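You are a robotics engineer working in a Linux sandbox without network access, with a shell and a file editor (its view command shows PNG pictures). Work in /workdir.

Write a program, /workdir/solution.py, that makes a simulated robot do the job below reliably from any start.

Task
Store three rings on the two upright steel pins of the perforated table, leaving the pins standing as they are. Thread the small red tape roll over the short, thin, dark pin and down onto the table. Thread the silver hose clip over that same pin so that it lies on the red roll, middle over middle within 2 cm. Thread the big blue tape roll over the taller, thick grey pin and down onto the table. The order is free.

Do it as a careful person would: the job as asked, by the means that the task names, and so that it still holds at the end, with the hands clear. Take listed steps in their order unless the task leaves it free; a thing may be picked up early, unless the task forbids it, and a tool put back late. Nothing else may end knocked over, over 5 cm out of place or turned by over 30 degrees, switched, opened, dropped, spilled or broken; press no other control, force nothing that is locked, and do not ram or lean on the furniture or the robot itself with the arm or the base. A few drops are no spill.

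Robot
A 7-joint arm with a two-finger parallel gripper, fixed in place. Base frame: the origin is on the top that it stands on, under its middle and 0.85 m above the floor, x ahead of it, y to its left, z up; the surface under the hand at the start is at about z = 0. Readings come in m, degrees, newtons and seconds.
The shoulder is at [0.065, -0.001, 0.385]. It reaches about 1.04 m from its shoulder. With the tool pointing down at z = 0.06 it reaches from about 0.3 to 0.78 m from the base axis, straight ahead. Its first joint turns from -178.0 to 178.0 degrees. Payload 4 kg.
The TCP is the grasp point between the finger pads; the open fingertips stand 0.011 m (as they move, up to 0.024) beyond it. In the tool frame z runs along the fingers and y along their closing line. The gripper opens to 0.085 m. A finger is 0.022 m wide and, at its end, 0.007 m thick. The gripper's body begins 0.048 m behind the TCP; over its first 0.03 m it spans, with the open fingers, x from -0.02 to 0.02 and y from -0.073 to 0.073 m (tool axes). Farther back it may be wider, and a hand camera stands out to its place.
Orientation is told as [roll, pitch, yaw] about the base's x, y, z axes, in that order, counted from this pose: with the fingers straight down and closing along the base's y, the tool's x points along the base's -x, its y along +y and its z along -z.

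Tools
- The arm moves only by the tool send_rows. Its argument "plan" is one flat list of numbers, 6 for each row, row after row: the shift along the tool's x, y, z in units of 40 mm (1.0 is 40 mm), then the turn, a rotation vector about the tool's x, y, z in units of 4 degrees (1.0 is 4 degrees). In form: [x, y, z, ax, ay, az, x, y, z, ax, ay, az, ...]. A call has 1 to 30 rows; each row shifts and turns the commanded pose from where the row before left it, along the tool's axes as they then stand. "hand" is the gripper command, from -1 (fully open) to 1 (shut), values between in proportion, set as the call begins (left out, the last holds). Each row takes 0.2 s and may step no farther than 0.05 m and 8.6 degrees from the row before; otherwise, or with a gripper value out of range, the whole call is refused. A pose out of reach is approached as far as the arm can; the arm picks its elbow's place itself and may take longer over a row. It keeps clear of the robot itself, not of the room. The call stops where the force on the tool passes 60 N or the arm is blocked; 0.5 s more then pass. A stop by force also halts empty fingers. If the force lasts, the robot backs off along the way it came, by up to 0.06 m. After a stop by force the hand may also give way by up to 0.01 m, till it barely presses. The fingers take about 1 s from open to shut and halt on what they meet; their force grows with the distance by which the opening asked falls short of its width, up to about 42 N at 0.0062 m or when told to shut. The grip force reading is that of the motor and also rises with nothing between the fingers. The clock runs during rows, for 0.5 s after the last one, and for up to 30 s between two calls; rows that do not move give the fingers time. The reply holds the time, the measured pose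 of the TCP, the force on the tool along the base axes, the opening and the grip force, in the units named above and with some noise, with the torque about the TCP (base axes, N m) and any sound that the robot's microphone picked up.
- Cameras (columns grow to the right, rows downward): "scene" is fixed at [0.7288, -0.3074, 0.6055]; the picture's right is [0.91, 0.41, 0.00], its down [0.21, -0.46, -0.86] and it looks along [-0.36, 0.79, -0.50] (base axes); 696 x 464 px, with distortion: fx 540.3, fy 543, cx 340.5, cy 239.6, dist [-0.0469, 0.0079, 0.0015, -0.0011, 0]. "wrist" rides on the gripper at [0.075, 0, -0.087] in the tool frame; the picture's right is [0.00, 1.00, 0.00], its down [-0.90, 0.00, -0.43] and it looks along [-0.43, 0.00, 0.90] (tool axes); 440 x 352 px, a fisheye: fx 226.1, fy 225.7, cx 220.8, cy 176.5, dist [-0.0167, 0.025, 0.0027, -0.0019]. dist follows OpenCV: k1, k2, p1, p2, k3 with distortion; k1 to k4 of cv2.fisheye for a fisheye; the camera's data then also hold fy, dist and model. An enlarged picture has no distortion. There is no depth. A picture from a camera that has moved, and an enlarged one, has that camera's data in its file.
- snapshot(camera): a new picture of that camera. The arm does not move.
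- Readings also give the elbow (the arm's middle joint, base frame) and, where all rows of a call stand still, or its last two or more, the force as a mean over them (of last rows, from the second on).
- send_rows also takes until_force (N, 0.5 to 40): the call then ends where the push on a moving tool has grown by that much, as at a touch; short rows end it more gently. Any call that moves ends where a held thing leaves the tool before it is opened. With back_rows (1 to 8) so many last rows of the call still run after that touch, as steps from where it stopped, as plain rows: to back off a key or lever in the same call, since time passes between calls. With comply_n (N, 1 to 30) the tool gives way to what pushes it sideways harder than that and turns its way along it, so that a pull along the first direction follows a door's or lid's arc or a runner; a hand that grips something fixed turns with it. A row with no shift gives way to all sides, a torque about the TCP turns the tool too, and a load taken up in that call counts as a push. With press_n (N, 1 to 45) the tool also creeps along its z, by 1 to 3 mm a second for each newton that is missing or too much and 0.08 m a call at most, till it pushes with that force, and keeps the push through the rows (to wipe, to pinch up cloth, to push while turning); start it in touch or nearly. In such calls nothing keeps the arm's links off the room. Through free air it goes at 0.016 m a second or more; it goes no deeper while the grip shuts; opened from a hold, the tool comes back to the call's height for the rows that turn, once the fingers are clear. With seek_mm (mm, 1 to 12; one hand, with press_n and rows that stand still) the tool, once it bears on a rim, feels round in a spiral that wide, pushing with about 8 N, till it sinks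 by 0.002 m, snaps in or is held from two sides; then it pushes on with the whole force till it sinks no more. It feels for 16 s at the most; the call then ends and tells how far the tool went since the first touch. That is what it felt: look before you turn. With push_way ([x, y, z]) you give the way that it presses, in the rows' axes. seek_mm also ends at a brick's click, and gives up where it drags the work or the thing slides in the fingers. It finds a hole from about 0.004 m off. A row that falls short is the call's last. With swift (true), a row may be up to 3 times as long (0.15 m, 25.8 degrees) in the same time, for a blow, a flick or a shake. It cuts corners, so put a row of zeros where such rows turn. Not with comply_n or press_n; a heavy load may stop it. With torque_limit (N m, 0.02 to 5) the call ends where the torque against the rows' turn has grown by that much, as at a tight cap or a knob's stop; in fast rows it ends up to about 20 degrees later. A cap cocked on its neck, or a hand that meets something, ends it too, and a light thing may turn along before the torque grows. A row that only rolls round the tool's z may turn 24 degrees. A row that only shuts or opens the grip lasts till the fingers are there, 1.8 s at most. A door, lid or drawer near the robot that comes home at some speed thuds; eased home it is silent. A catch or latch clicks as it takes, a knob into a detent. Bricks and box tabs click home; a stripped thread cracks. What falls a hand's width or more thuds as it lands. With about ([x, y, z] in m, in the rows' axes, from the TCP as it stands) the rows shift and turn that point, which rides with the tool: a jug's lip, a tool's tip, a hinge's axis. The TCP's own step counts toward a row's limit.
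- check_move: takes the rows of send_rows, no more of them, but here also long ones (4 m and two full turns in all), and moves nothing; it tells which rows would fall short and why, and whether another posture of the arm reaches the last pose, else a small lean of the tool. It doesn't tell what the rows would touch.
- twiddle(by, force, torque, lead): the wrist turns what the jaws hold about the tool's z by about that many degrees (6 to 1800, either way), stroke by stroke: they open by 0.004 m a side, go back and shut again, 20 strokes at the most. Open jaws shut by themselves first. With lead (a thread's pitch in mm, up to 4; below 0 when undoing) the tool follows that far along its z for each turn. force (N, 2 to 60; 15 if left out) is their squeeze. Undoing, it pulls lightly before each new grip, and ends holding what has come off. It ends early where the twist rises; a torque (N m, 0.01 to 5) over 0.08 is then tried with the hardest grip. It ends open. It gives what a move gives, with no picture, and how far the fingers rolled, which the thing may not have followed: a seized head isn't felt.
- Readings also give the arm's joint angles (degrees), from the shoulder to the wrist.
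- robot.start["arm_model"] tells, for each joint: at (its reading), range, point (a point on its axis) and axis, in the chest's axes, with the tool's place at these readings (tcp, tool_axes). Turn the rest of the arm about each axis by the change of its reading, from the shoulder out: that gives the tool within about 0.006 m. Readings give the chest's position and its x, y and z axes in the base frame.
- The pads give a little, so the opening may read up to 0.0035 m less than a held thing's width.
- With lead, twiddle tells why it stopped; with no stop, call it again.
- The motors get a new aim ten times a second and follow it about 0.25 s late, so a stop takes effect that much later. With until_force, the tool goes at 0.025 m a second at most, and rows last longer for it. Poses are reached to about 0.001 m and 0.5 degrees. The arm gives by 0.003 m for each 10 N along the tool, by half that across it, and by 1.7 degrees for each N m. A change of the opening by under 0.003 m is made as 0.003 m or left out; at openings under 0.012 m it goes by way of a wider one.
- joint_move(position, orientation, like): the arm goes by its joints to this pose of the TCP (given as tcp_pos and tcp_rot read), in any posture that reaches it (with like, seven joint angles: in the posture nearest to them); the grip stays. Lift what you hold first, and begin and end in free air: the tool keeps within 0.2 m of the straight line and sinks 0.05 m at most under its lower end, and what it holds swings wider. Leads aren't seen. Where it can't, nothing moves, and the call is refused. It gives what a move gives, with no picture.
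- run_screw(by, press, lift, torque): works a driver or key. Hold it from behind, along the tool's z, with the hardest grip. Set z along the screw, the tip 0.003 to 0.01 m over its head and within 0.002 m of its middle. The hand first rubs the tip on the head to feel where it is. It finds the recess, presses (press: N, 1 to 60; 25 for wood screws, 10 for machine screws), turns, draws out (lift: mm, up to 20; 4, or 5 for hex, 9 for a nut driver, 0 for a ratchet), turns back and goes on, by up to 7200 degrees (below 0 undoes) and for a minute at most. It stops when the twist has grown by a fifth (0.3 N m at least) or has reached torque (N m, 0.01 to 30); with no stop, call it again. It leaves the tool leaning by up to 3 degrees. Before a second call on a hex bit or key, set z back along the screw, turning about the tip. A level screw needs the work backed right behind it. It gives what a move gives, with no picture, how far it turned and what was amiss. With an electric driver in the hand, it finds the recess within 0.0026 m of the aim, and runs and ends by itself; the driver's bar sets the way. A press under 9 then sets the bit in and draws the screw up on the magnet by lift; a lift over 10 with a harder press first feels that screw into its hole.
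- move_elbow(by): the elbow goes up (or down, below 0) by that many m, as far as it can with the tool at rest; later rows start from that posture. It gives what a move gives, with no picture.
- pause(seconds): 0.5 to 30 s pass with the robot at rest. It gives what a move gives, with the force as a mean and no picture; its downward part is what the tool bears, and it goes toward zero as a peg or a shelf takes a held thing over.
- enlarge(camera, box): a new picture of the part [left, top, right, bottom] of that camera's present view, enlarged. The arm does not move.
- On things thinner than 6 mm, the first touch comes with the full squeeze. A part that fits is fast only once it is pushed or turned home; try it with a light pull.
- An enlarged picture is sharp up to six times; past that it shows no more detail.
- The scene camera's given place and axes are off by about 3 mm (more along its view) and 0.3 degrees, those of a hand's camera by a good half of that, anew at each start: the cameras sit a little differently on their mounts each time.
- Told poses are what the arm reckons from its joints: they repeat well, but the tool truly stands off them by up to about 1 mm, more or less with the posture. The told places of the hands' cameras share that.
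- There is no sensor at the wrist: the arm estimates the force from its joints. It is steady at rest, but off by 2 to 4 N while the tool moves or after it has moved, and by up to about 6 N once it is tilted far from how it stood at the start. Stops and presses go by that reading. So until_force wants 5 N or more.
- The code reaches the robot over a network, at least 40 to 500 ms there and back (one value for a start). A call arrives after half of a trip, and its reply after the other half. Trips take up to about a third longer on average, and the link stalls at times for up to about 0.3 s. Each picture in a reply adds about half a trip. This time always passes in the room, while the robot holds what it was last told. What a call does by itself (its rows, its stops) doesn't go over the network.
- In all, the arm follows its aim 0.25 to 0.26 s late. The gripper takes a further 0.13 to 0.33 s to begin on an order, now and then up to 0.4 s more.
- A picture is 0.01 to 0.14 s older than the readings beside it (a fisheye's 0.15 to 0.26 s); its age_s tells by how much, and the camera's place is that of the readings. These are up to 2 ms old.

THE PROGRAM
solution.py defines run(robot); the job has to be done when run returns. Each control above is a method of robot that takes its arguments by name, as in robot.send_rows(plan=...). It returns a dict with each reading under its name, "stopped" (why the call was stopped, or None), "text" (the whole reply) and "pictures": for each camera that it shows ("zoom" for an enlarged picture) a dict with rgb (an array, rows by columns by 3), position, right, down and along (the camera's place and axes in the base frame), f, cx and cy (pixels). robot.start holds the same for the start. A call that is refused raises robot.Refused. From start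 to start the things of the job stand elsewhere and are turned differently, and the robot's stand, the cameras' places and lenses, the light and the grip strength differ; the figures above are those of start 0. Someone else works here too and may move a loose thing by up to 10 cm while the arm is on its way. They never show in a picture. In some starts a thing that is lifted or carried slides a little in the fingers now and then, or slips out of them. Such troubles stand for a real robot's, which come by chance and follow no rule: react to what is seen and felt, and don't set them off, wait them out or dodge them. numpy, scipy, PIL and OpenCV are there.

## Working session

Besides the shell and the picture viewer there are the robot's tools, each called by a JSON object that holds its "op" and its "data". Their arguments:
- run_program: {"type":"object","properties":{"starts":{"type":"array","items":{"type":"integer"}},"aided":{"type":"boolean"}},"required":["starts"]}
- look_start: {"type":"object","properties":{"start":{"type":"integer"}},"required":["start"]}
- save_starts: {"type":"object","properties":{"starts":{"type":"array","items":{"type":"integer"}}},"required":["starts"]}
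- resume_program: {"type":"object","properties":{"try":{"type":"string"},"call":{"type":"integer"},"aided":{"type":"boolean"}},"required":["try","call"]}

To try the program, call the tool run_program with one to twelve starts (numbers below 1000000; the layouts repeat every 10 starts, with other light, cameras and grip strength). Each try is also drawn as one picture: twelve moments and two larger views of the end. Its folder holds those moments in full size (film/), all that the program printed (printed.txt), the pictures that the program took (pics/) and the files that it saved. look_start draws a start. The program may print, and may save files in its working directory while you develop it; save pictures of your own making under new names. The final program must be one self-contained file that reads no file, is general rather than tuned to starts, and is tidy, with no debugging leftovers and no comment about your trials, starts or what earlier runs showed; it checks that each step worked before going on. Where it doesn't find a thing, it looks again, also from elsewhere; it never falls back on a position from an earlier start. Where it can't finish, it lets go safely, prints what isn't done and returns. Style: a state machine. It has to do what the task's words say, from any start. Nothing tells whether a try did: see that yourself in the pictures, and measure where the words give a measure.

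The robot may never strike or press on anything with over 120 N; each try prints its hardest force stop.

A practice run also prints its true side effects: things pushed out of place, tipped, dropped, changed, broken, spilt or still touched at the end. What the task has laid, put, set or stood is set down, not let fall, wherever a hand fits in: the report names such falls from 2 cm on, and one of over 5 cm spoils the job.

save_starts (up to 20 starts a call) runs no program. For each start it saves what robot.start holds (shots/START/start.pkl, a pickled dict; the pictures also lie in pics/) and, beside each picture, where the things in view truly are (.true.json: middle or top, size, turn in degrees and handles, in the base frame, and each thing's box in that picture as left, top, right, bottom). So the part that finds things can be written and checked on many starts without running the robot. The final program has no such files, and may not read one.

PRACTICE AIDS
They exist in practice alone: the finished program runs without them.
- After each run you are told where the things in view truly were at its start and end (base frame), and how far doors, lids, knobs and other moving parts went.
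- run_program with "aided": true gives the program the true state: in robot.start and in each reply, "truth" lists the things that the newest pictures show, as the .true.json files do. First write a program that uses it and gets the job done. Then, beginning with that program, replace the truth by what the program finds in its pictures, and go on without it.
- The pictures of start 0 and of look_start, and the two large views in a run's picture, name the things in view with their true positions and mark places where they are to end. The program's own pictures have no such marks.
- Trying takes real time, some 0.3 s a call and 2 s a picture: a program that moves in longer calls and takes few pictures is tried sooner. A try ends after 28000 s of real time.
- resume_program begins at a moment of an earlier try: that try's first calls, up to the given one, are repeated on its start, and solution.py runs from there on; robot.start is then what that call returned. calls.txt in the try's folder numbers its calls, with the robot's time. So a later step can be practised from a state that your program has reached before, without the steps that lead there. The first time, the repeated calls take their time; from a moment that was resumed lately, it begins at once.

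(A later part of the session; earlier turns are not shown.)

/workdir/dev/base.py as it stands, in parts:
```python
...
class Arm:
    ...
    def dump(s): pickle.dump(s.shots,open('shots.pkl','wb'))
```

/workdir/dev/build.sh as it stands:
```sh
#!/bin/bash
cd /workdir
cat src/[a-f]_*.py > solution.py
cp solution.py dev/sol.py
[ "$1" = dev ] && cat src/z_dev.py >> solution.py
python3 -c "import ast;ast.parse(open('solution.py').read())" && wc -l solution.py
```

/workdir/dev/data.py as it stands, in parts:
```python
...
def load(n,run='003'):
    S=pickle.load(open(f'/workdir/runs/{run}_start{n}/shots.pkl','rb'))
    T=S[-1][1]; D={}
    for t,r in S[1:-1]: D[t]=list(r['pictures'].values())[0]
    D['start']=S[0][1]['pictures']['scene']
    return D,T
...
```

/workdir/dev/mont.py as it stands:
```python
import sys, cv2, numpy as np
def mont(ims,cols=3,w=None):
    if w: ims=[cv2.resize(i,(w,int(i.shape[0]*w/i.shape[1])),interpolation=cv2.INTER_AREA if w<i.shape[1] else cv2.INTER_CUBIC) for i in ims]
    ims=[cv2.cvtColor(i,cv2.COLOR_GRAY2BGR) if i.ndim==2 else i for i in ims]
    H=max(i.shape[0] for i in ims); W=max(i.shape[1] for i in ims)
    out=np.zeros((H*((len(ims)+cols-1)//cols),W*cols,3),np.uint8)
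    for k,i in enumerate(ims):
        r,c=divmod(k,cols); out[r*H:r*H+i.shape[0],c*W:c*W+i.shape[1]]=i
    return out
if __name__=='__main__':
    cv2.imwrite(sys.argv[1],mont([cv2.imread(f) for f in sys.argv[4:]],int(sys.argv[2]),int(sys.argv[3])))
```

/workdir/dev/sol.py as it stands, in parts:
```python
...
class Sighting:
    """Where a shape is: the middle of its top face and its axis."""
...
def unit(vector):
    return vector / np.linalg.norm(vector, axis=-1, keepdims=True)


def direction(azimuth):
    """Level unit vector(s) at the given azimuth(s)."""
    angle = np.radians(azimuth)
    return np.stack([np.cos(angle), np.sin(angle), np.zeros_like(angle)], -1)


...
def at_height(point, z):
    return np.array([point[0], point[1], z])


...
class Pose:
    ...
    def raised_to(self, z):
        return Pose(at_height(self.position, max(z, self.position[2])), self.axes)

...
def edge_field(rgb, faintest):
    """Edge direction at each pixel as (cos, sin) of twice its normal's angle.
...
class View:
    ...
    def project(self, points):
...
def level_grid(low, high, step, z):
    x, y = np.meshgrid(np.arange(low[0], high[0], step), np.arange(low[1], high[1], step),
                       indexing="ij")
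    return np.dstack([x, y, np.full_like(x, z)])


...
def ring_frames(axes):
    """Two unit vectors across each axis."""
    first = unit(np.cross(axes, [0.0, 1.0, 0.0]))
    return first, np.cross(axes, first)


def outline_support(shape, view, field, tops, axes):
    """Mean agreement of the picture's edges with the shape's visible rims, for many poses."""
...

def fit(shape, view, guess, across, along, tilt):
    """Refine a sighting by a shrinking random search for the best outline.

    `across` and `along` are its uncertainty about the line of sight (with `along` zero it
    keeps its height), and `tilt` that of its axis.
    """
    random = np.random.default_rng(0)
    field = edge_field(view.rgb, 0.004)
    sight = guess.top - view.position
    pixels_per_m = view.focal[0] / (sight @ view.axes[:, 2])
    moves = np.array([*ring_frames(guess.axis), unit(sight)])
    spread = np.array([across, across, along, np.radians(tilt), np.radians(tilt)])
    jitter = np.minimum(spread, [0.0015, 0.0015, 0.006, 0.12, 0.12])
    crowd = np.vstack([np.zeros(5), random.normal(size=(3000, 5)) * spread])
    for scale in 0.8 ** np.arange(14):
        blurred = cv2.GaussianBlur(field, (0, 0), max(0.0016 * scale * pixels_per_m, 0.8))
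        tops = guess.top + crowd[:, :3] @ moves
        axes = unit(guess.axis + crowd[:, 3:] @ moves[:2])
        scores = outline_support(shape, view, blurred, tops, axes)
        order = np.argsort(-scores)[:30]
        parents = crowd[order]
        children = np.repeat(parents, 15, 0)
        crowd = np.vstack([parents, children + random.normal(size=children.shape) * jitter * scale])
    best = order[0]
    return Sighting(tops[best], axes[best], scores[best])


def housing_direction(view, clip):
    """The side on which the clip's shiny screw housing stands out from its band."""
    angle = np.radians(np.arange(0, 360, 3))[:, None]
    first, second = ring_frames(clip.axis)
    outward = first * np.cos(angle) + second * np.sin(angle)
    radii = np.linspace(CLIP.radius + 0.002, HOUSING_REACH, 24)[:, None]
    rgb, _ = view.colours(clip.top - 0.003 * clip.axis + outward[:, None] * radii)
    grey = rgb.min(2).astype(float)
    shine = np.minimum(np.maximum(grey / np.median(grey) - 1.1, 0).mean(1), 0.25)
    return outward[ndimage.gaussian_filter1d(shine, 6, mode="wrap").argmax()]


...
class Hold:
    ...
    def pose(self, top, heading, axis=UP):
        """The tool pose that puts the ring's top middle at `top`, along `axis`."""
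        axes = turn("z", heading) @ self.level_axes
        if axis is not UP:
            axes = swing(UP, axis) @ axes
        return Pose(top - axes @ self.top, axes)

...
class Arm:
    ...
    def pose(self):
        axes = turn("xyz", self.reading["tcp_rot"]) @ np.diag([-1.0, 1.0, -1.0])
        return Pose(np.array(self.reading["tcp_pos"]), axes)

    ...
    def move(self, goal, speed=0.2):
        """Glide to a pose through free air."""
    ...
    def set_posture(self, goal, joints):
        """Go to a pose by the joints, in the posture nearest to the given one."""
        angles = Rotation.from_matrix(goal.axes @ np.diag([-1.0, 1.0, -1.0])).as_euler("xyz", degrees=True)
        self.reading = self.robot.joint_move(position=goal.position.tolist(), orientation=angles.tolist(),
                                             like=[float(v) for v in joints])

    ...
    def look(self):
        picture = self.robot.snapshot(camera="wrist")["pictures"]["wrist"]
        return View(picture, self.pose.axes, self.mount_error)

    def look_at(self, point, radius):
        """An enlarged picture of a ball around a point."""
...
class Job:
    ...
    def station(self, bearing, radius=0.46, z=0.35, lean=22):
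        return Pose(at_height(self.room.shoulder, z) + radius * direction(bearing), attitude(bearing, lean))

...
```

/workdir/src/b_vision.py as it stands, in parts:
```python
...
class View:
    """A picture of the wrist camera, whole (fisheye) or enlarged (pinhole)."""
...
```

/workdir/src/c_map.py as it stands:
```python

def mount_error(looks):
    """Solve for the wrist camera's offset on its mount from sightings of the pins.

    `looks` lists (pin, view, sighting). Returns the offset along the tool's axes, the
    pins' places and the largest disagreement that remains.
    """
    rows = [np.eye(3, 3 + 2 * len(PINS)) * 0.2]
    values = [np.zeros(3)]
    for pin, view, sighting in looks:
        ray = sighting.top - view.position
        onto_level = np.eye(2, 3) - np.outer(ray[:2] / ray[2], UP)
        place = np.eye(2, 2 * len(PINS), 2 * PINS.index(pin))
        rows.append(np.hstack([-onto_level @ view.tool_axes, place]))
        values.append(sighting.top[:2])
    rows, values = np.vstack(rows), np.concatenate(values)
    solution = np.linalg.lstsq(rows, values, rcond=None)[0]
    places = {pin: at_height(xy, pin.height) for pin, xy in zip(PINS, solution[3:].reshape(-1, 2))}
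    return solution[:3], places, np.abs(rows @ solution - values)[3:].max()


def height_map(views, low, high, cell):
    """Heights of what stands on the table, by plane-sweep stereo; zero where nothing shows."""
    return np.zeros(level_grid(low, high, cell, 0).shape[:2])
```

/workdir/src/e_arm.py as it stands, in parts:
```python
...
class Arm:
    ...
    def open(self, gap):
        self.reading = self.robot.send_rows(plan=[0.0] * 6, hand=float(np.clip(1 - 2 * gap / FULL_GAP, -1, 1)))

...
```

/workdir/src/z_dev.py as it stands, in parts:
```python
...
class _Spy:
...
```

{"op": "run_program", "data": {"starts": [0,10], "aided": true}}

```text
start 0: the program crashed; ended at 34 s after 16 calls; force stops 0; side effects: none; picture: runs/006_start0/film.png
truly, at the start (base frame, m): insulating tape middle [0.542, 0.24, 0.01], turned -17.0 degrees; short stop pin middle [0.5, 0.4, 0.005], turned 90.0 degrees; hose clip middle [0.616, 0.572, 0.006], turned -178.0 degrees; masking tape middle [0.635, 0.465, 0.013], turned -79.0 degrees; long stop pin middle [0.35, 0.55, 0.023], turned 90.0 degrees; worn copper nozzle middle [0.091, 0.543, 0.04], turned -59.0 degrees; flange nut middle [0.05, 0.25, 0.052], turned 90.0 degrees; touch sensor switch middle [0.196, 0.614, 0.072], slid to 0.0 (shut 0.0, open 0.012); strap clamp middle [0.041, 0.248, 0.014], turned 102.0 degrees; laser cladding head middle [0.214, 0.617, 0.042], turned -59.0 degrees; grey metal block middle [0.315, 0.166, 0.144], turned 90.0 degrees
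truly, at the end (base frame, m): insulating tape middle [0.542, 0.24, 0.01], turned -17.0 degrees; short stop pin middle [0.5, 0.4, 0.005], turned 90.0 degrees; hose clip middle [0.501, 0.617, 0.006], turned 44.0 degrees; masking tape middle [0.702, 0.442, 0.013], turned -83.0 degrees; long stop pin middle [0.35, 0.55, 0.023], turned 90.0 degrees; fibre dust cap middle [0.309, 0.676, 0.04], turned -59.0 degrees; laser cladding head middle [0.214, 0.617, 0.042], turned -59.0 degrees; touch sensor switch middle [0.196, 0.614, 0.072], slid to 0.0 (shut 0.0, open 0.012); worn copper nozzle middle [0.091, 0.543, 0.04], turned -59.0 degrees
truly, parts that move: touch sensor switch slides from 0 (shut) to 12 (open) mm: 0 at the start, 0 to 0 on the way, 0 at the end
Traceback (most recent call last):
  File "solution.py", line 984, in run
    arm.move(pose.shifted(UP * 0.06)); arm.feel(pose, 0.005, 8)
    ~~~~~~~~^^^^^^^^^^^^^^^^^^^^^^^^^
  File "solution.py", line 646, in move
    raise Stuck(self.reading["stopped"] or "a pose is out of reach")
<run_path>.Stuck: a pose is out of reach

start 10: the program ran to its end; ended at 125 s after 77 calls; force stops 0; side effects: none; picture: runs/006_start10/film.png
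truly, at the start (base frame, m): insulating tape middle [0.542, 0.24, 0.01], turned -17.0 degrees; short stop pin middle [0.5, 0.4, 0.005], turned 90.0 degrees; hose clip middle [0.616, 0.572, 0.006], turned -178.0 degrees; masking tape middle [0.635, 0.465, 0.013], turned -79.0 degrees; long stop pin middle [0.35, 0.55, 0.023], turned 90.0 degrees; worn copper nozzle middle [0.091, 0.543, 0.04], turned -59.0 degrees; touch sensor switch middle [0.196, 0.614, 0.072], slid to 0.0 (shut 0.0, open 0.012); flange nut middle [0.05, 0.25, 0.052], turned 90.0 degrees; laser cladding head middle [0.214, 0.617, 0.042], turned -59.0 degrees; strap clamp middle [0.041, 0.248, 0.014], turned 102.0 degrees; grey metal block middle [0.315, 0.166, 0.144], turned 90.0 degrees; fibre dust cap middle [0.309, 0.676, 0.04], turned -59.0 degrees; steel base plate middle [0.284, 0.169, 0.01], turned 90.0 degrees
truly, at the end (base frame, m): insulating tape middle [0.542, 0.24, 0.01], turned -17.0 degrees; short stop pin middle [0.5, 0.4, 0.005], turned 90.0 degrees; hose clip middle [0.672, 0.584, 0.006], turned 148.0 degrees; masking tape middle [0.635, 0.465, 0.013], turned -79.0 degrees; long stop pin middle [0.35, 0.55, 0.023], turned 90.0 degrees; fibre dust cap middle [0.309, 0.676, 0.04], turned -59.0 degrees
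truly, parts that move: touch sensor switch slides from 0 (shut) to 12 (open) mm: 0 at the start, 0 to 0 on the way, 0 at the end
```

```bash
cd /workdir; for s in 0 10; do echo START $s; grep -E "lean|TRUE|hand|STUCK|stopped" runs/006_start$s/log.txt | sed -e 's/q\[[^]]*\]//' | cut -c1-170; done
```

```text
START 0
lean 25 ahead 0.0076 tip 0.002 squeeze 0
   TRUE mid (616.1,568.3,6.0) tilt 0 yaw -178.0 in tool (160.0,-78.3,489.5)
    #4 t8.5 send n1 {'hand': -0.51} (412.6,295.6,400.2) [0.0, 21.9, -139.9] F[1.6, -1.0, -0.7] gap64.4/0.1   
    #7 t18.2 send n1 {'hand': 1.0} (616.8,560.9,27.6) [-0.1, 24.9, -87.9] F[2.8, -1.4, 0.5] gap42.2/40.3   
   TRUE mid (618.3,569.3,46.0) tilt 0 yaw -176.0 in tool (-1.7,1.5,22.7)
    #11 t22.6 send n10  (561.4,504.9,68.6) [0.1, 25.0, -87.9] F[3.2, -0.8, 0.2] gap20.0/1.5  stopped in row 6: the held thing left the tool; the commanded pose is now the
STUCK
    #12 t24.4 send n1 {'hand': -0.51} (561.1,505.0,68.3) [0.1, 25.0, -87.9] F[3.3, -0.5, 1.2] gap64.4/0.0   
lean 25 ahead 0.004 tip 0.001 squeeze 0
   TRUE mid (498.4,619.7,6.0) tilt 0 yaw 44.0 in tool (54.4,-58.9,160.2)
    #15 t27.1 send n1 {'hand': -0.51} (561.3,504.7,128.3) [0.1, 25.0, -87.9] F[1.2, -1.1, -0.4] gap64.4/0.1   
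START 10
lean 25 ahead 0.0076 tip 0.002 squeeze 0
   TRUE mid (616.1,568.3,6.0) tilt 0 yaw -178.0 in tool (158.8,-79.0,489.3)
    #4 t9.2 send n1 {'hand': -0.51} (412.6,295.4,399.9) [0.2, 22.1, -139.9] F[-1.4, 1.0, -0.2] gap64.3/0.1   
    #7 t18.9 send n1 {'hand': 1.0} (617.0,561.3,27.0) [-0.2, 25.0, -88.0] F[-0.8, -0.1, 0.6] gap0.0/19.9   
   TRUE mid (667.0,581.9,6.0) tilt 0 yaw 147.0 in tool (-8.7,51.3,63.0)
   TRUE mid (667.0,581.9,6.0) tilt 0 yaw 147.0 in tool (61.4,134.3,95.2)
   TRUE mid (667.0,581.9,6.0) tilt 0 yaw 147.0 in tool (-8.8,50.9,63.7)
    #16 t32.5 send n1 {'hand': -0.51} (616.2,561.6,27.3) [0.0, 25.0, -88.0] F[-0.9, 0.0, 2.7] gap63.9/0.0   
lean 25 ahead 0.004 tip 0.001 squeeze 0
   TRUE mid (668.0,581.9,6.0) tilt 0 yaw 147.0 in tool (-17.6,52.3,81.4)
    #19 t35.3 send n1 {'hand': -0.51} (616.5,561.7,87.1) [0.0, 25.0, -88.0] F[0.3, -0.4, 0.0] gap63.9/0.0   
    #22 t43.4 send n1 {'hand': 1.0} (666.1,578.4,26.0) [0.1, 25.0, -122.8] F[0.3, 1.5, 1.8] gap42.2/24.5   
   TRUE mid (668.0,581.9,46.0) tilt 0 yaw 148.0 in tool (-4.4,-0.3,19.9)
   TRUE mid (588.0,501.9,46.0) tilt 0 yaw 148.0 in tool (-5.2,-0.0,19.5)
   TRUE mid (668.0,581.9,46.0) tilt 0 yaw 148.0 in tool (-4.7,-0.1,19.7)
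    #31 t56.6 send n1 {'hand': -0.51} (666.4,578.0,25.8) [0.0, 24.8, -122.8] F[-0.7, 0.1, 4.1] gap63.9/0.0   
lean 25 ahead 0.004 tip 0.001 squeeze 0.039
   TRUE mid (668.0,581.9,6.0) tilt 0 yaw 148.0 in tool (-29.7,-0.4,73.8)
    #34 t59.5 send n1 {'hand': -0.51} (666.2,578.4,85.3) [0.0, 24.8, -122.8] F[-0.7, -0.1, -0.4] gap63.9/0.3   
    #37 t65.8 send n1 {'hand': 0.08} (666.5,579.0,26.4) [-0.2, 25.3, -121.9] F[-1.3, 0.8, 2.0] gap42.2/18.5   
   TRUE mid (668.0,581.9,46.0) tilt 0 yaw 147.0 in tool (-5.9,-0.1,19.9)
   TRUE mid (588.0,501.9,46.0) tilt 0 yaw 147.0 in tool (-5.5,-0.0,19.9)
   TRUE mid (668.0,581.9,47.0) tilt 0 yaw 147.0 in tool (-4.9,0.2,18.5)
    #46 t78.5 send n1 {'hand': -0.51} (666.5,578.8,26.7) [-0.7, 24.9, -122.1] F[-2.5, -0.2, 0.1] gap63.9/0.0   
lean 25 ahead 0.0076 tip 0.002 squeeze 0.039
   TRUE mid (668.0,580.9,6.0) tilt 0 yaw 148.0 in tool (-31.4,0.7,74.3)
    #49 t81.4 send n1 {'hand': -0.51} (666.6,578.3,86.2) [-0.7, 24.9, -122.1] F[-0.5, -0.3, -1.6] gap63.9/0.1   
    #52 t87.8 send n1 {'hand': 0.08} (664.0,574.2,26.3) [-0.1, 24.7, -121.9] F[-1.0, 2.3, 0.6] gap42.2/17.3   
   TRUE mid (668.0,580.9,46.0) tilt 0 yaw 148.0 in tool (-1.4,-0.1,21.8)
   TRUE mid (588.0,501.9,46.0) tilt 0 yaw 148.0 in tool (-1.1,0.1,22.2)
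   TRUE mid (669.0,581.9,46.0) tilt 1 yaw 148.0 in tool (-0.3,0.3,22.0)
    #61 t100.3 send n1 {'hand': -0.51} (664.1,574.1,26.8) [-0.2, 24.5, -121.9] F[-1.6, -0.6, 1.6] gap63.9/0.1   
lean 30 ahead 0.003 tip 0.001 squeeze 0
   TRUE mid (668.0,580.9,6.0) tilt 0 yaw 148.0 in tool (-26.7,0.3,76.9)
    #64 t103.1 send n1 {'hand': -0.51} (663.7,574.4,86.5) [-0.2, 24.5, -121.9] F[0.2, 1.1, -1.1] gap63.9/0.0   
    #67 t109.7 send n1 {'hand': 1.0} (666.6,577.4,26.1) [0.1, 29.9, -121.7] F[-0.2, 0.5, 1.3] gap42.2/23.5   
   TRUE mid (668.0,580.9,46.0) tilt 0 yaw 148.0 in tool (-6.2,-0.6,19.3)
   TRUE mid (588.0,500.9,45.0) tilt 0 yaw 148.0 in tool (-6.1,0.1,19.8)
   TRUE mid (668.0,580.9,46.0) tilt 1 yaw 148.0 in tool (-6.3,0.3,19.2)
    #76 t122.8 send n1 {'hand': -0.51} (667.3,577.2,26.2) [0.1, 29.8, -122.2] F[-1.8, -1.1, 1.5] gap63.9/0.1   
```

View /workdir/runs/006_start0/film.png

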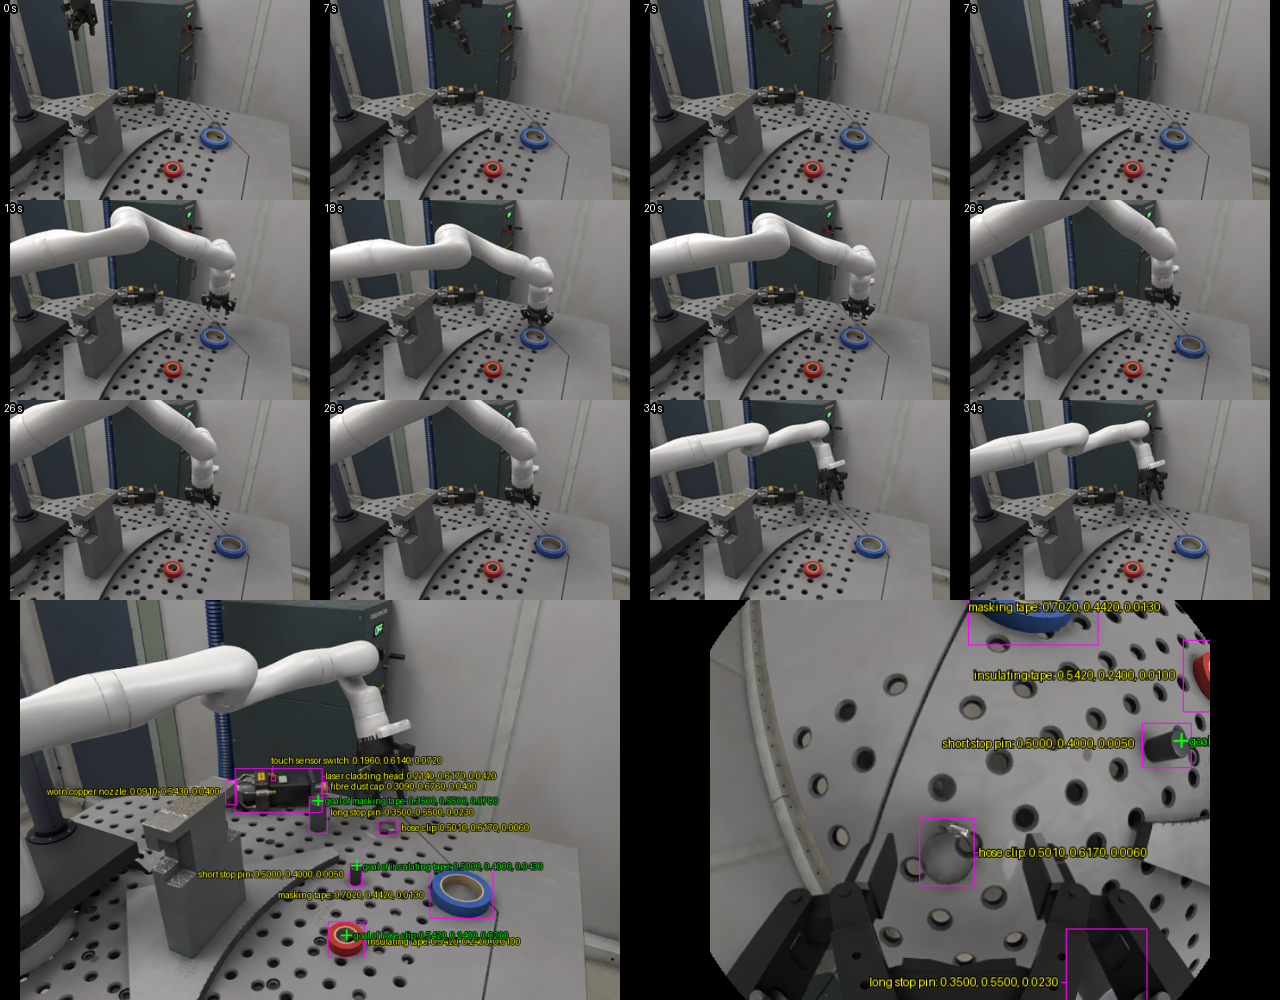

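```bash
cd /workdir; cat > dev/h1.py <<'EOF'
import sys,time,pickle; sys.path.insert(0,'dev')
from mont import mont
exec(open('src/a_head.py').read()+open('src/b_vision.py').read())
def views(path,key='wide'):
    D=pickle.load(open(path,'rb')); out=[]
    for d in D[key]:
        v=View.__new__(View); v.__dict__.update(d); out.append(v)
    return out
if __name__=='__main__':
    V=views('runs/004_start0/dev.pkl')
    cv2.imwrite('/tmp/m.png',mont([v.rgb[...,::-1].copy() for v in V],3))
EOF
python3 dev/h1.py
```

```text
(no output)
```

View /tmp/m.png

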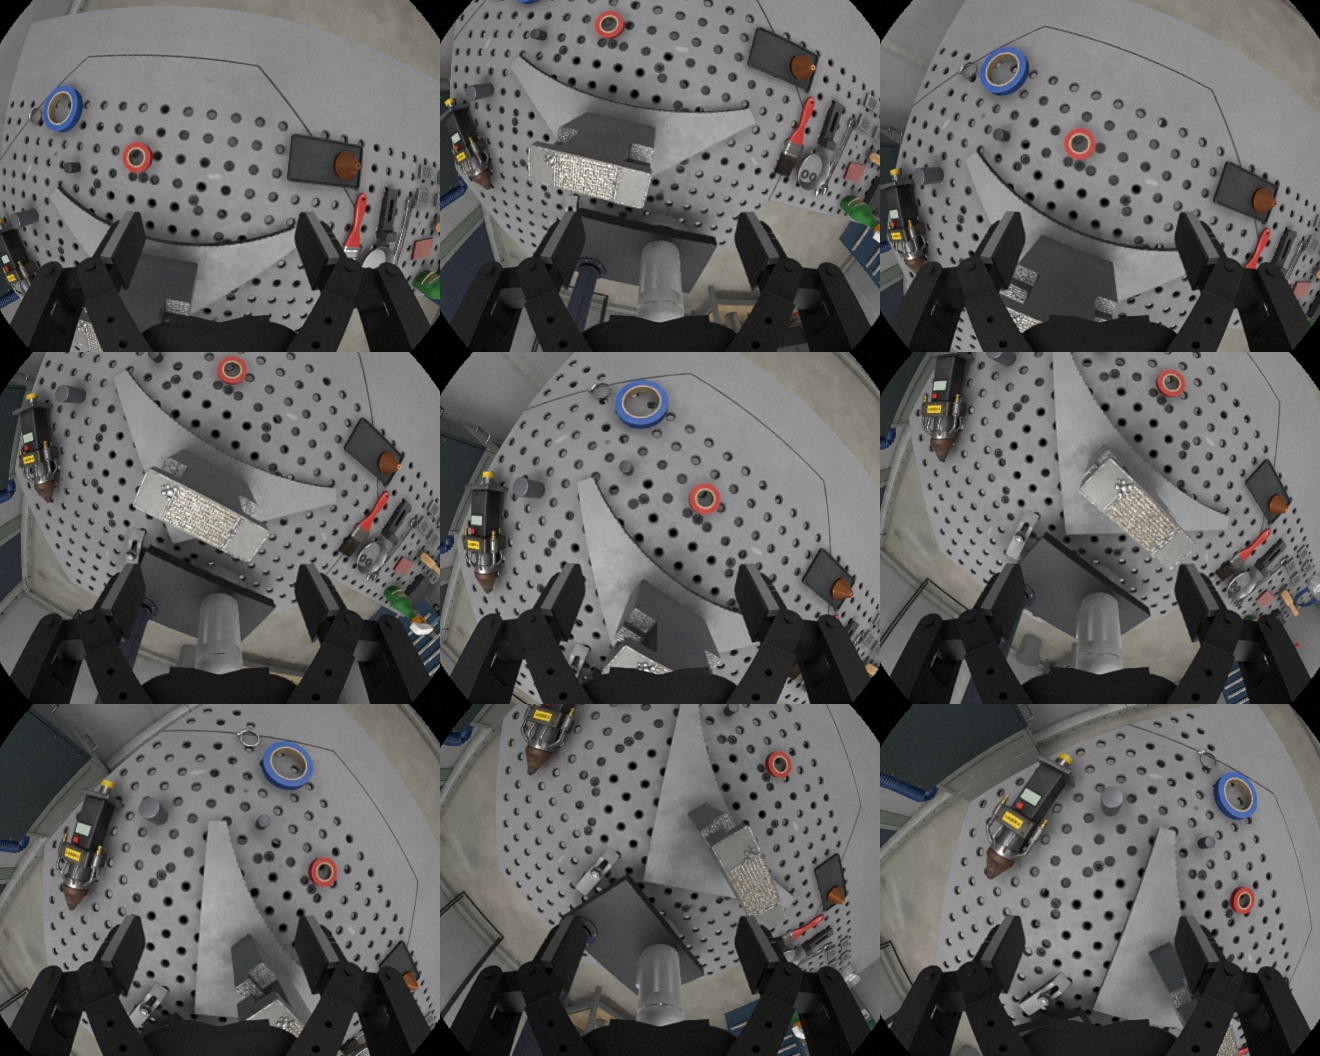

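```bash
cd /workdir; cat > dev/h2.py <<'EOF'
import sys; sys.path.insert(0,'dev')
from h1 import *
def sweep(views, low, high, cell, win=2.0, eps=0.03, heights=np.arange(0, 0.32, 0.005)):
    greys = np.float32([view.rgb.mean(2) for view in views])
    brightest = greys.max(0)
    usable = np.float32(cv2.erode(np.uint8(brightest > 0.5*np.median(brightest)), np.ones((9, 9))))
    images = [np.dstack([cv2.GaussianBlur(np.sqrt(g/np.median(g)),(0,0),0.7), usable]) for g in greys]
    step = cell/2
    scores=[]
    for z in heights:
        coarse = level_grid(low + 1.5*step, high, 4*step, z)
        size = (4*coarse.shape[1], 4*coarse.shape[0])
        total = squares = count = 0
        for view, image in zip(views, images):
            pixels = cv2.resize(view.project(coarse), size)
            grey, seen = cv2.split(cv2.remap(image, pixels, None, cv2.INTER_LINEAR))
            detail = grey - cv2.blur(grey, (5,5))
            detail *= (seen>0.99) / np.sqrt(cv2.blur(detail*detail,(7,7)) + eps**2)
            total, squares, count = total + detail, squares + detail*detail, count + (seen>0.99)
        count=np.float32(count)
        agreement = (total*total - squares) / (count*(count-1) + 4)
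        scores.append(cv2.GaussianBlur(agreement,(0,0),win)[::2,::2])
    return np.array(scores), heights
if __name__=='__main__':
    V=views('runs/004_start0/dev.pkl')
    t=time.time()
    S,H=sweep(V,np.array([-0.1,-0.4]),np.array([0.95,0.9]),0.005,2.0,0.015)
    print(time.time()-t,S.shape)
    np.save('/tmp/S.npy',S)
    best=S.max(0); h=H[S.argmax(0)]
    def col(h,m): 
        im=cv2.applyColorMap(np.uint8(np.sqrt(h/.32)*255),cv2.COLORMAP_TURBO); im[~m]=0; return im
    ims=[np.uint8(np.clip(best,0,1)*255),col(h,best>.2),col(h,best>.3),col(h,best>.4)]
    cv2.imwrite('/tmp/m.png',mont([cv2.resize(i,None,fx=2.5,fy=2.5,interpolation=0) for i in ims],2))
EOF
python3 dev/h2.py
```

```text
8.120929479598999 (64, 210, 260)
```

View /tmp/m.png

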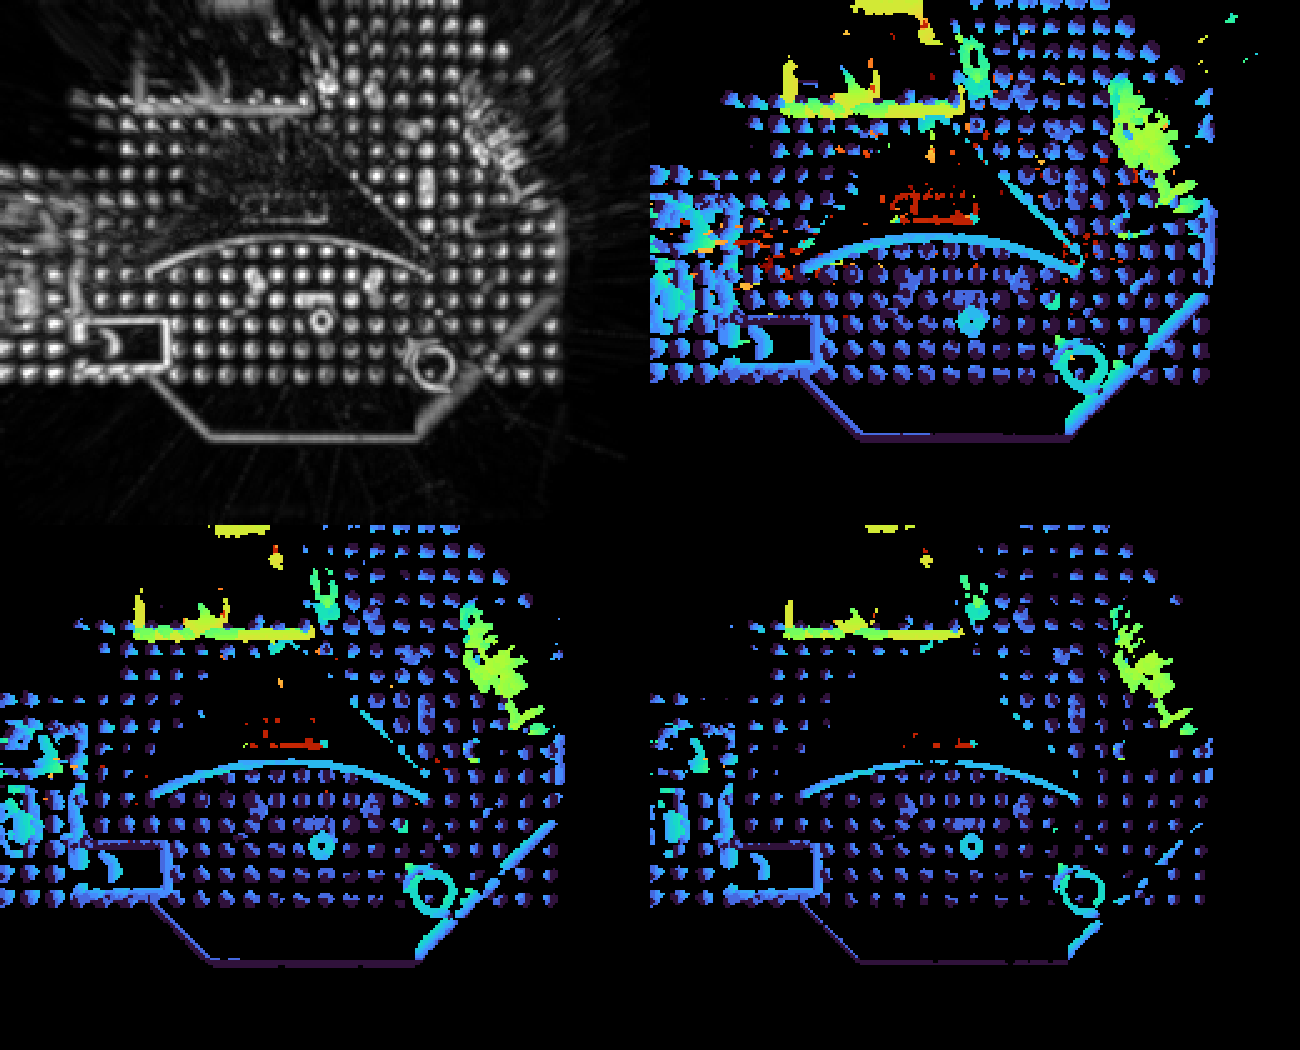

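```bash
cd /workdir; cat > dev/h3.py <<'EOF'
import sys; sys.path.insert(0,'dev')
from h1 import *
def height_map(views, low, high, cell, thr=0.55, margin=0.25, pitch=1/150, eps=0.02, win=2.5, k=2):
    brightest = np.max([view.rgb.max(2) for view in views], 0)
    usable = np.float32(cv2.erode(np.uint8(brightest > 0.45 * np.median(brightest)), np.ones((9, 9))))
    span = 1.3
    rays = level_grid((-span, -span), (span, span), pitch, -1.0)
    details = []
    for view in views:
        grey = np.float32(view.rgb).mean(2)
        grey = cv2.GaussianBlur(np.sqrt(grey / np.median(grey)), (0, 0), 0.7)
        grey, seen = cv2.split(cv2.remap(np.dstack([grey, usable]), view.project(view.position + rays), None, cv2.INTER_LINEAR))
        detail = grey - cv2.GaussianBlur(grey, (0, 0), 2)
        details.append(detail * cv2.erode(seen, np.ones((5, 5))) / np.sqrt(cv2.GaussianBlur(detail ** 2, (0, 0), win) + eps ** 2))
    levels = np.arange(0, 0.32, 0.004)
    shape = level_grid(low, high, cell, 0).shape[:2]
    maps = np.zeros((len(views), *shape), np.float32)
    dbg=[]
    for view, detail, heights in zip(views, details, maps):
        nearest = np.argsort([np.linalg.norm(other.position - view.position) for other in views])[1:5]
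        scores = []
        for z in levels:
            matches = []
            for index in nearest:
                other = views[index].position
                scale = (view.position[2] - z) / (other[2] - z)
                shift = ((view.position - other)[:2] / (other[2] - z) + span * (1 - scale)) / pitch
                warped = cv2.warpAffine(details[index], np.array([[scale, 0, shift[1]], [0, scale, shift[0]]]), detail.shape, flags=cv2.INTER_LINEAR | cv2.WARP_INVERSE_MAP)
                matches.append(cv2.blur(detail * warped, (9, 9)))
            scores.append((sum(matches) - np.min(matches, 0)) / 3)
        scores = np.array(scores)
        best, z = scores.max(0), levels[scores.argmax(0)]
        sure = (best > thr) & (best > scores[:3].max(0) + margin)
        points = view.position + rays[sure] * (view.position[2] - z[sure, None])
        cells = np.rint((points[:, :2] - low) / cell).astype(int)
        inside = ((cells >= 0) & (cells < shape)).all(1)
        np.maximum.at(heights, tuple(cells[inside].T), points[inside, 2])
        dbg.append((best,z,sure))
    return maps,dbg
def col(h,m): 
    im=cv2.applyColorMap(np.uint8(np.sqrt(np.maximum(h,0)/.32)*255),cv2.COLORMAP_TURBO); im[~m]=0; return im
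if __name__=='__main__':
    V=views('runs/004_start0/dev.pkl')
    t=time.time()
    M,dbg=height_map(V,np.array([-0.1,-0.4]),np.array([0.95,0.9]),0.005,thr=0.4)
    print(time.time()-t)
    S=np.sort(M,0)
    ims=[col(S[-k],S[-k]>0) for k in (1,2,3)]
    ims=[cv2.resize(i,None,fx=2.5,fy=2.5,interpolation=0) for i in ims]+[cv2.resize(col(dbg[3][1],dbg[3][0]>.4),(525,525),interpolation=0)]
    cv2.imwrite('/tmp/m.png',mont(ims,2))
EOF
python3 dev/h3.py
```

```text
9.182143688201904
```

View /tmp/m.png

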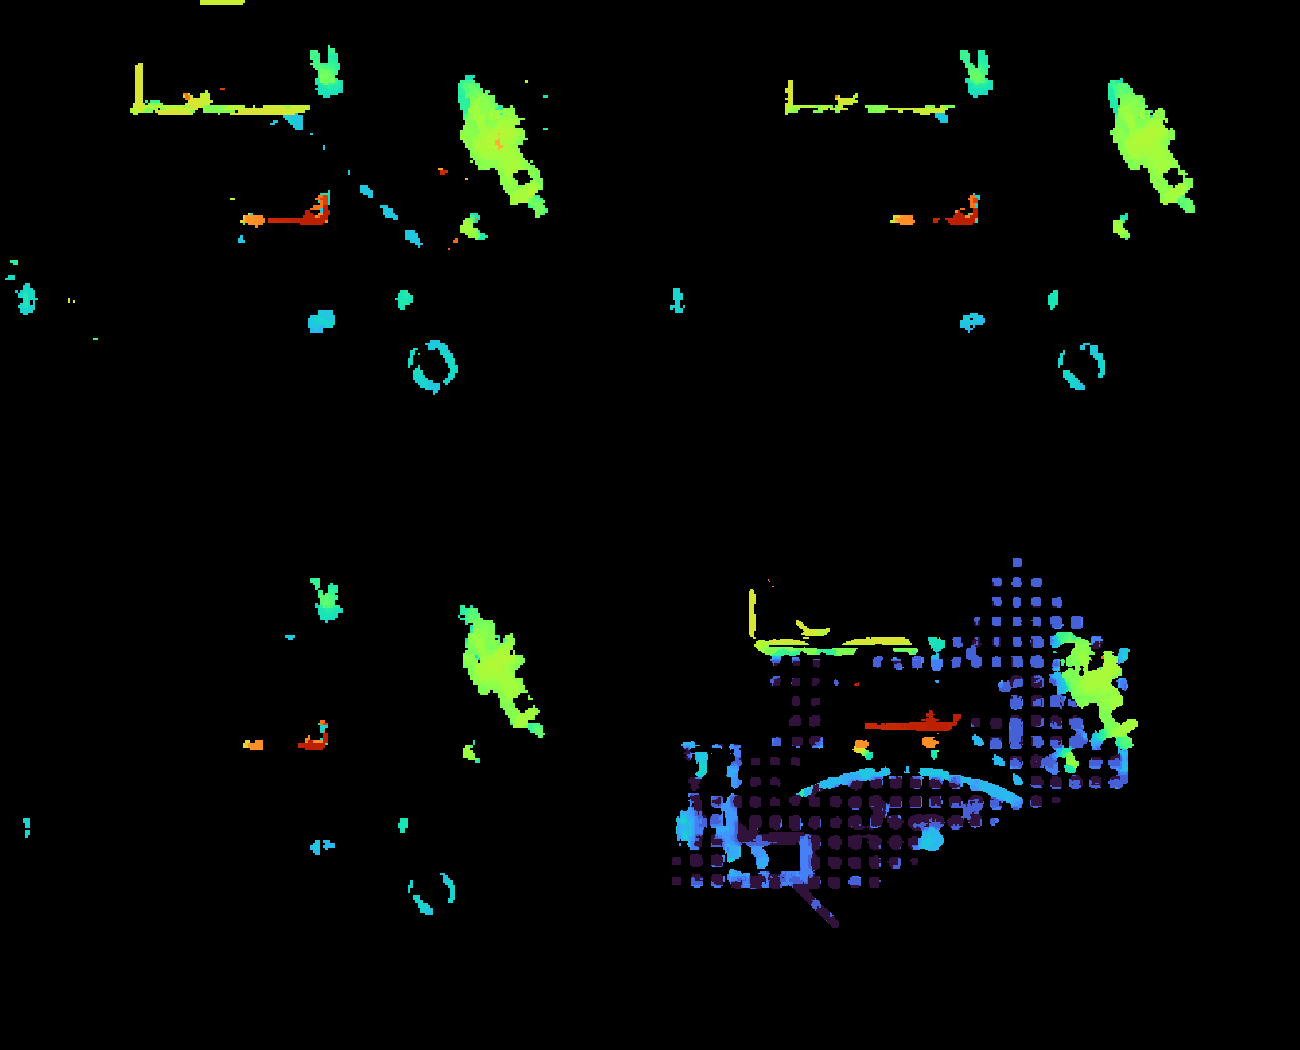

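```bash
cd /workdir; sed -i 's|scores.append((sum(matches) - np.min(matches, 0)) / 3)|a,b,c,d=matches; scores.append(np.maximum(np.maximum(a+b,c+d),np.maximum(a,b)+np.maximum(c,d))/2)|' dev/h3.py; cat > dev/h4.py <<'EOF'
import sys; sys.path.insert(0,'dev')
from h3 import *
V=views('runs/004_start0/dev.pkl'); ims=[]
for pitch,thr,margin in ((1/150,.45,.2),(1/100,.45,.2),(1/70,.45,.15)):
    t=time.time()
    M,dbg=height_map(V,np.array([-0.1,-0.4]),np.array([0.95,0.9]),0.005,thr=thr,pitch=pitch,margin=margin)
    print(time.time()-t)
    S=np.sort(M,0)
    ims+=[cv2.resize(col(S[-k],S[-k]>0),None,fx=2,fy=2,interpolation=0) for k in (1,2,3)]
cv2.imwrite('/tmp/m.png',mont(ims,3))
EOF
python3 dev/h4.py
```

```text
8.11643099784851
3.2601306438446045
1.9143741130828857
```

View /tmp/m.png

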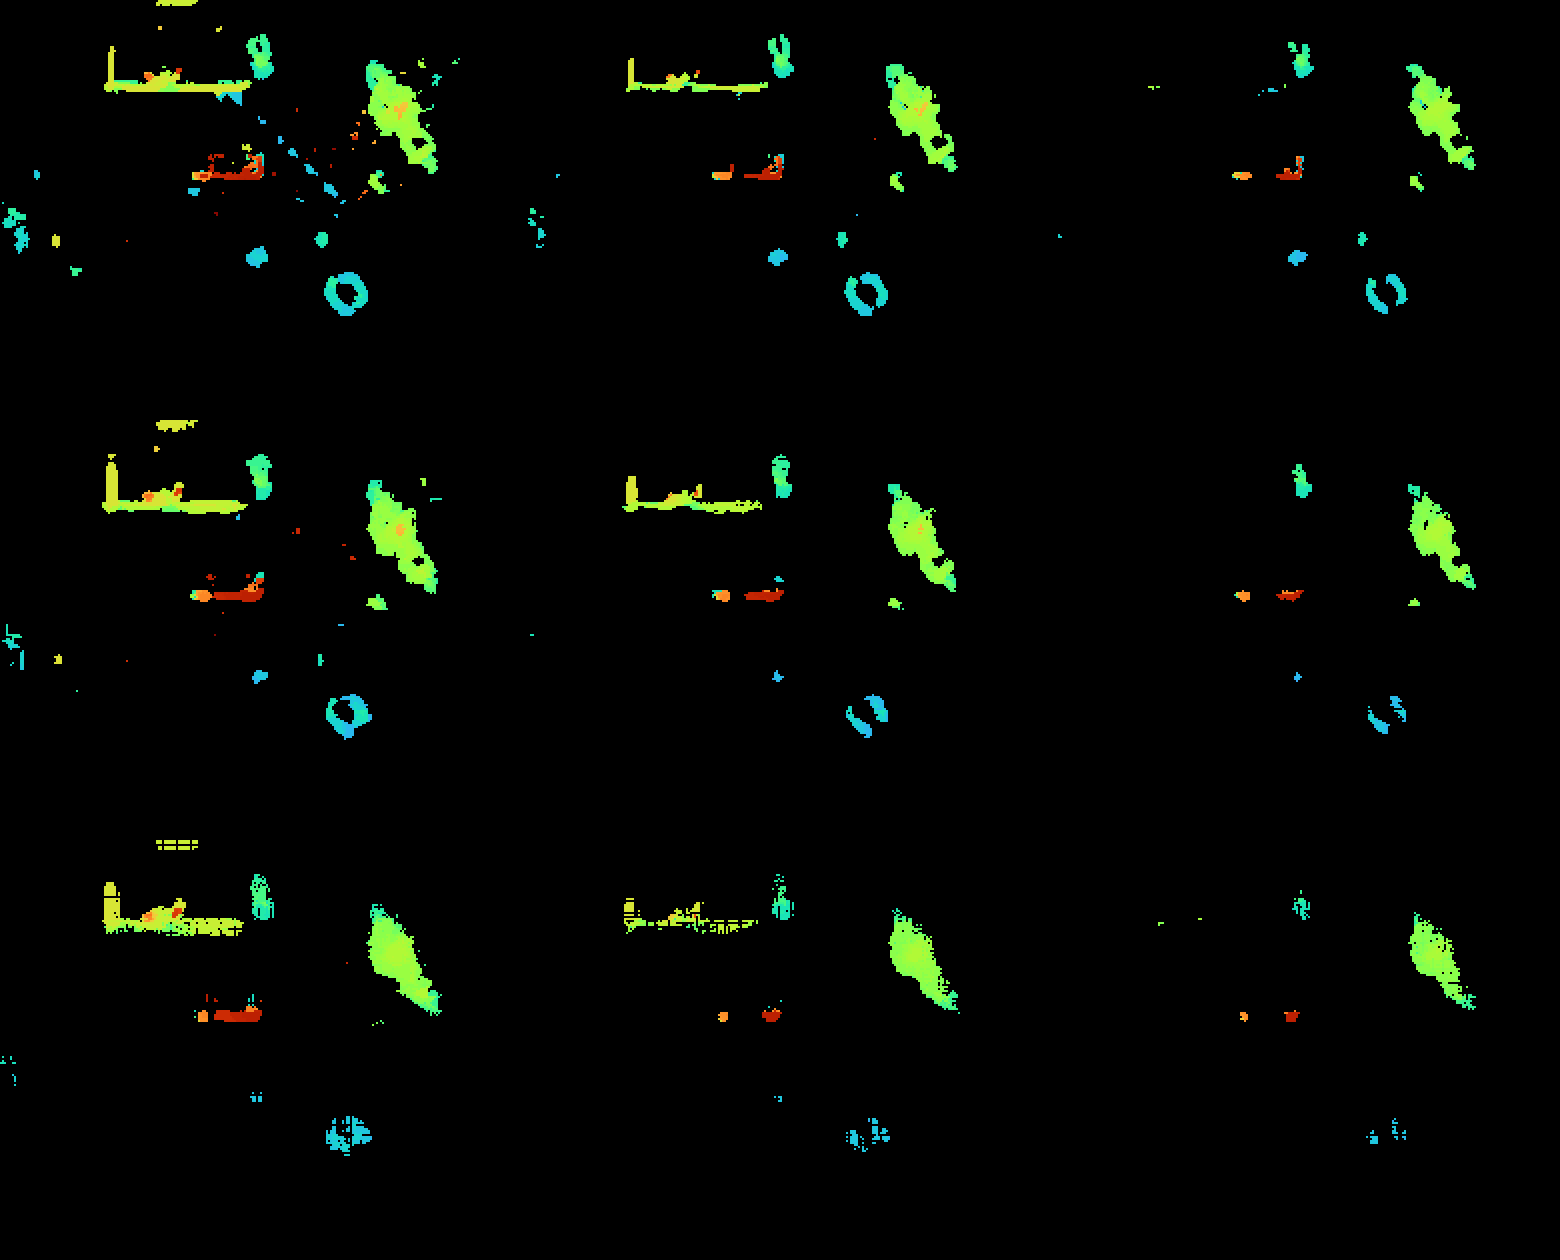

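```bash
cd /workdir; python3 - <<'EOF'
import re
p='src/b_vision.py'; s=open(p).read()
a=s.index('def fit('); b=s.index('def housing_direction')
s=s[:a]+'''def fit(shape, view, guess, across, along=0.0, tilt=0.0, samples=3000):
    """Refine a sighting by a shrinking random search for the best outline near a guess.

    `across` and `along` are the guess's uncertainty about the line of sight (with `along`
    zero it keeps its height), and `tilt` that of its axis.
    """
    random = np.random.default_rng(0)
    field = edge_field(view.rgb, 0.004)
    sight = guess.top - view.position
    pixels_per_m = view.focal[0] / (sight @ view.axes[:, 2])
    spread = np.array([across, across, along, np.radians(tilt), np.radians(tilt)])
    moves = np.array([*ring_frames(guess.axis), unit(sight)])
    jitter = np.minimum(1, [0.0015, 0.0015, 0.006, 0.12, 0.12] / (spread + 1e-9))
    crowd = np.vstack([np.zeros(5), random.normal(size=(samples, 5))])
    for scale in 0.8 ** np.arange(14):
        blurred = cv2.GaussianBlur(field, (0, 0), max(0.0016 * scale * pixels_per_m, 0.8))
        tops = guess.top + (crowd * spread)[:, :3] @ moves
        axes = unit(guess.axis + (crowd * spread)[:, 3:] @ moves[:2])
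        scores = outline_support(shape, view, blurred, tops, axes)
        order = np.argsort(0.004 * (crowd ** 2).sum(1) - scores)[:30]
        parents = crowd[order]
        children = np.repeat(parents, 15, 0)
        crowd = np.vstack([parents, children + random.normal(size=children.shape) * jitter * scale])
    best = order[0]
    return Sighting(tops[best], axes[best], scores[best])


'''+s[b:]
open(p,'w').write(s)

p='src/c_map.py'; s=open(p).read()
a=s.index('def height_map(')
s=s[:a]+'''def height_map(views, low, high, cell):
    """Heights of what stands on the table, by plane-sweep stereo; zero where nothing shows.

    Each fisheye view is redrawn as if it looked straight down and is matched against its
    nearest neighbours level by level. A height counts where two views find it.
    """
    span, pitch, levels = 1.3, 0.008, np.arange(0, 0.32, 0.004)
    rays = level_grid((-span, -span), (span, span), pitch, -1.0)
    brightest = np.max([view.rgb.max(2) for view in views], 0)
    past_fingers = cv2.erode(np.float32(brightest > 0.45 * np.median(brightest)), np.ones((9, 9)))

    def texture(view):
        grey = np.float32(view.rgb).mean(2)
        grey = cv2.GaussianBlur(np.sqrt(grey / np.median(grey)), (0, 0), 0.7)
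        pixels = view.project(view.position + rays)
        grey, seen = (cv2.remap(image, pixels, None, cv2.INTER_LINEAR) for image in (grey, past_fingers))
        detail = grey - cv2.GaussianBlur(grey, (0, 0), 2)
        contrast = np.sqrt(cv2.GaussianBlur(detail ** 2, (0, 0), 2.5) + 0.02 ** 2)
        return detail * cv2.erode(seen, np.ones((5, 5))) / contrast

    def match(view, other, z):
        scale = (view.position[2] - z) / (other.position[2] - z)
        shift = ((view.position - other.position) / (other.position[2] - z) + span * (1 - scale)) / pitch
        warped = cv2.warpAffine(textures[other], np.array([[scale, 0, shift[1]], [0, scale, shift[0]]]),
                                rays.shape[:2], flags=cv2.INTER_LINEAR | cv2.WARP_INVERSE_MAP)
        return cv2.blur(textures[view] * warped, (9, 9))

    textures = {view: texture(view) for view in views}
    maps = np.zeros((len(views), *level_grid(low, high, cell, 0).shape[:2]))
    for view, heights in zip(views, maps):
        nearest = sorted(views, key=lambda other: np.linalg.norm(other.position - view.position))[1:5]
        scores = []
        for z in levels:
            a, b, c, d = (match(view, other, z) for other in nearest)
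            scores.append(np.max([a + b, c + d, np.maximum(a, b) + np.maximum(c, d)], 0) / 2)
        best, z = np.max(scores, 0), levels[np.argmax(scores, 0)]
        sure = best > np.maximum(0.45, np.max(scores[:3], 0) + 0.2)
        points = view.position + rays[sure] * (view.position[2] - z[sure, None])
        cells = np.rint((points[:, :2] - low) / cell).astype(int)
        inside = ((cells >= 0) & (cells < heights.shape)).all(1)
        np.maximum.at(heights, tuple(cells[inside].T), points[inside, 2])
    return np.sort(maps, 0)[-2]
'''
open(p,'w').write(s)
EOF
cat > dev/x3.py <<'EOF'

def run(robot):
    job = Job(_Spy(robot)); arm = job.arm; self = job
    try:
        arm.move(arm.pose.raised_to(0.42))
        arm.set_posture(job.station(70, 0.33, 0.45, 0), [70, 0, 0, 100, 0, 80, 0])
        for b in (70, 59, 48, 37, 26, 15, 4):
            arm.move(job.station(b, 0.33, 0.45, 0)); job.wide_views.append(arm.look())
        for b in (8, 22, 36, 50, 64):
            arm.move(job.station(b)); job.wide_views.append(arm.look())
            self.search_views.append(self.arm.look_at(at_height(self.room.shoulder, 0) + 0.66 * direction(b), 0.25))
    finally:
        _pk.dump(dict(fits=_D, wide=[vars(v) for v in job.wide_views], search=[vars(v) for v in job.search_views], truth=_T), open("dev.pkl", "wb"))
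EOF
dev/build.sh; cat dev/sol.py src/z_dev.py dev/x3.py > solution.py
```

```text
937 solution.py
```

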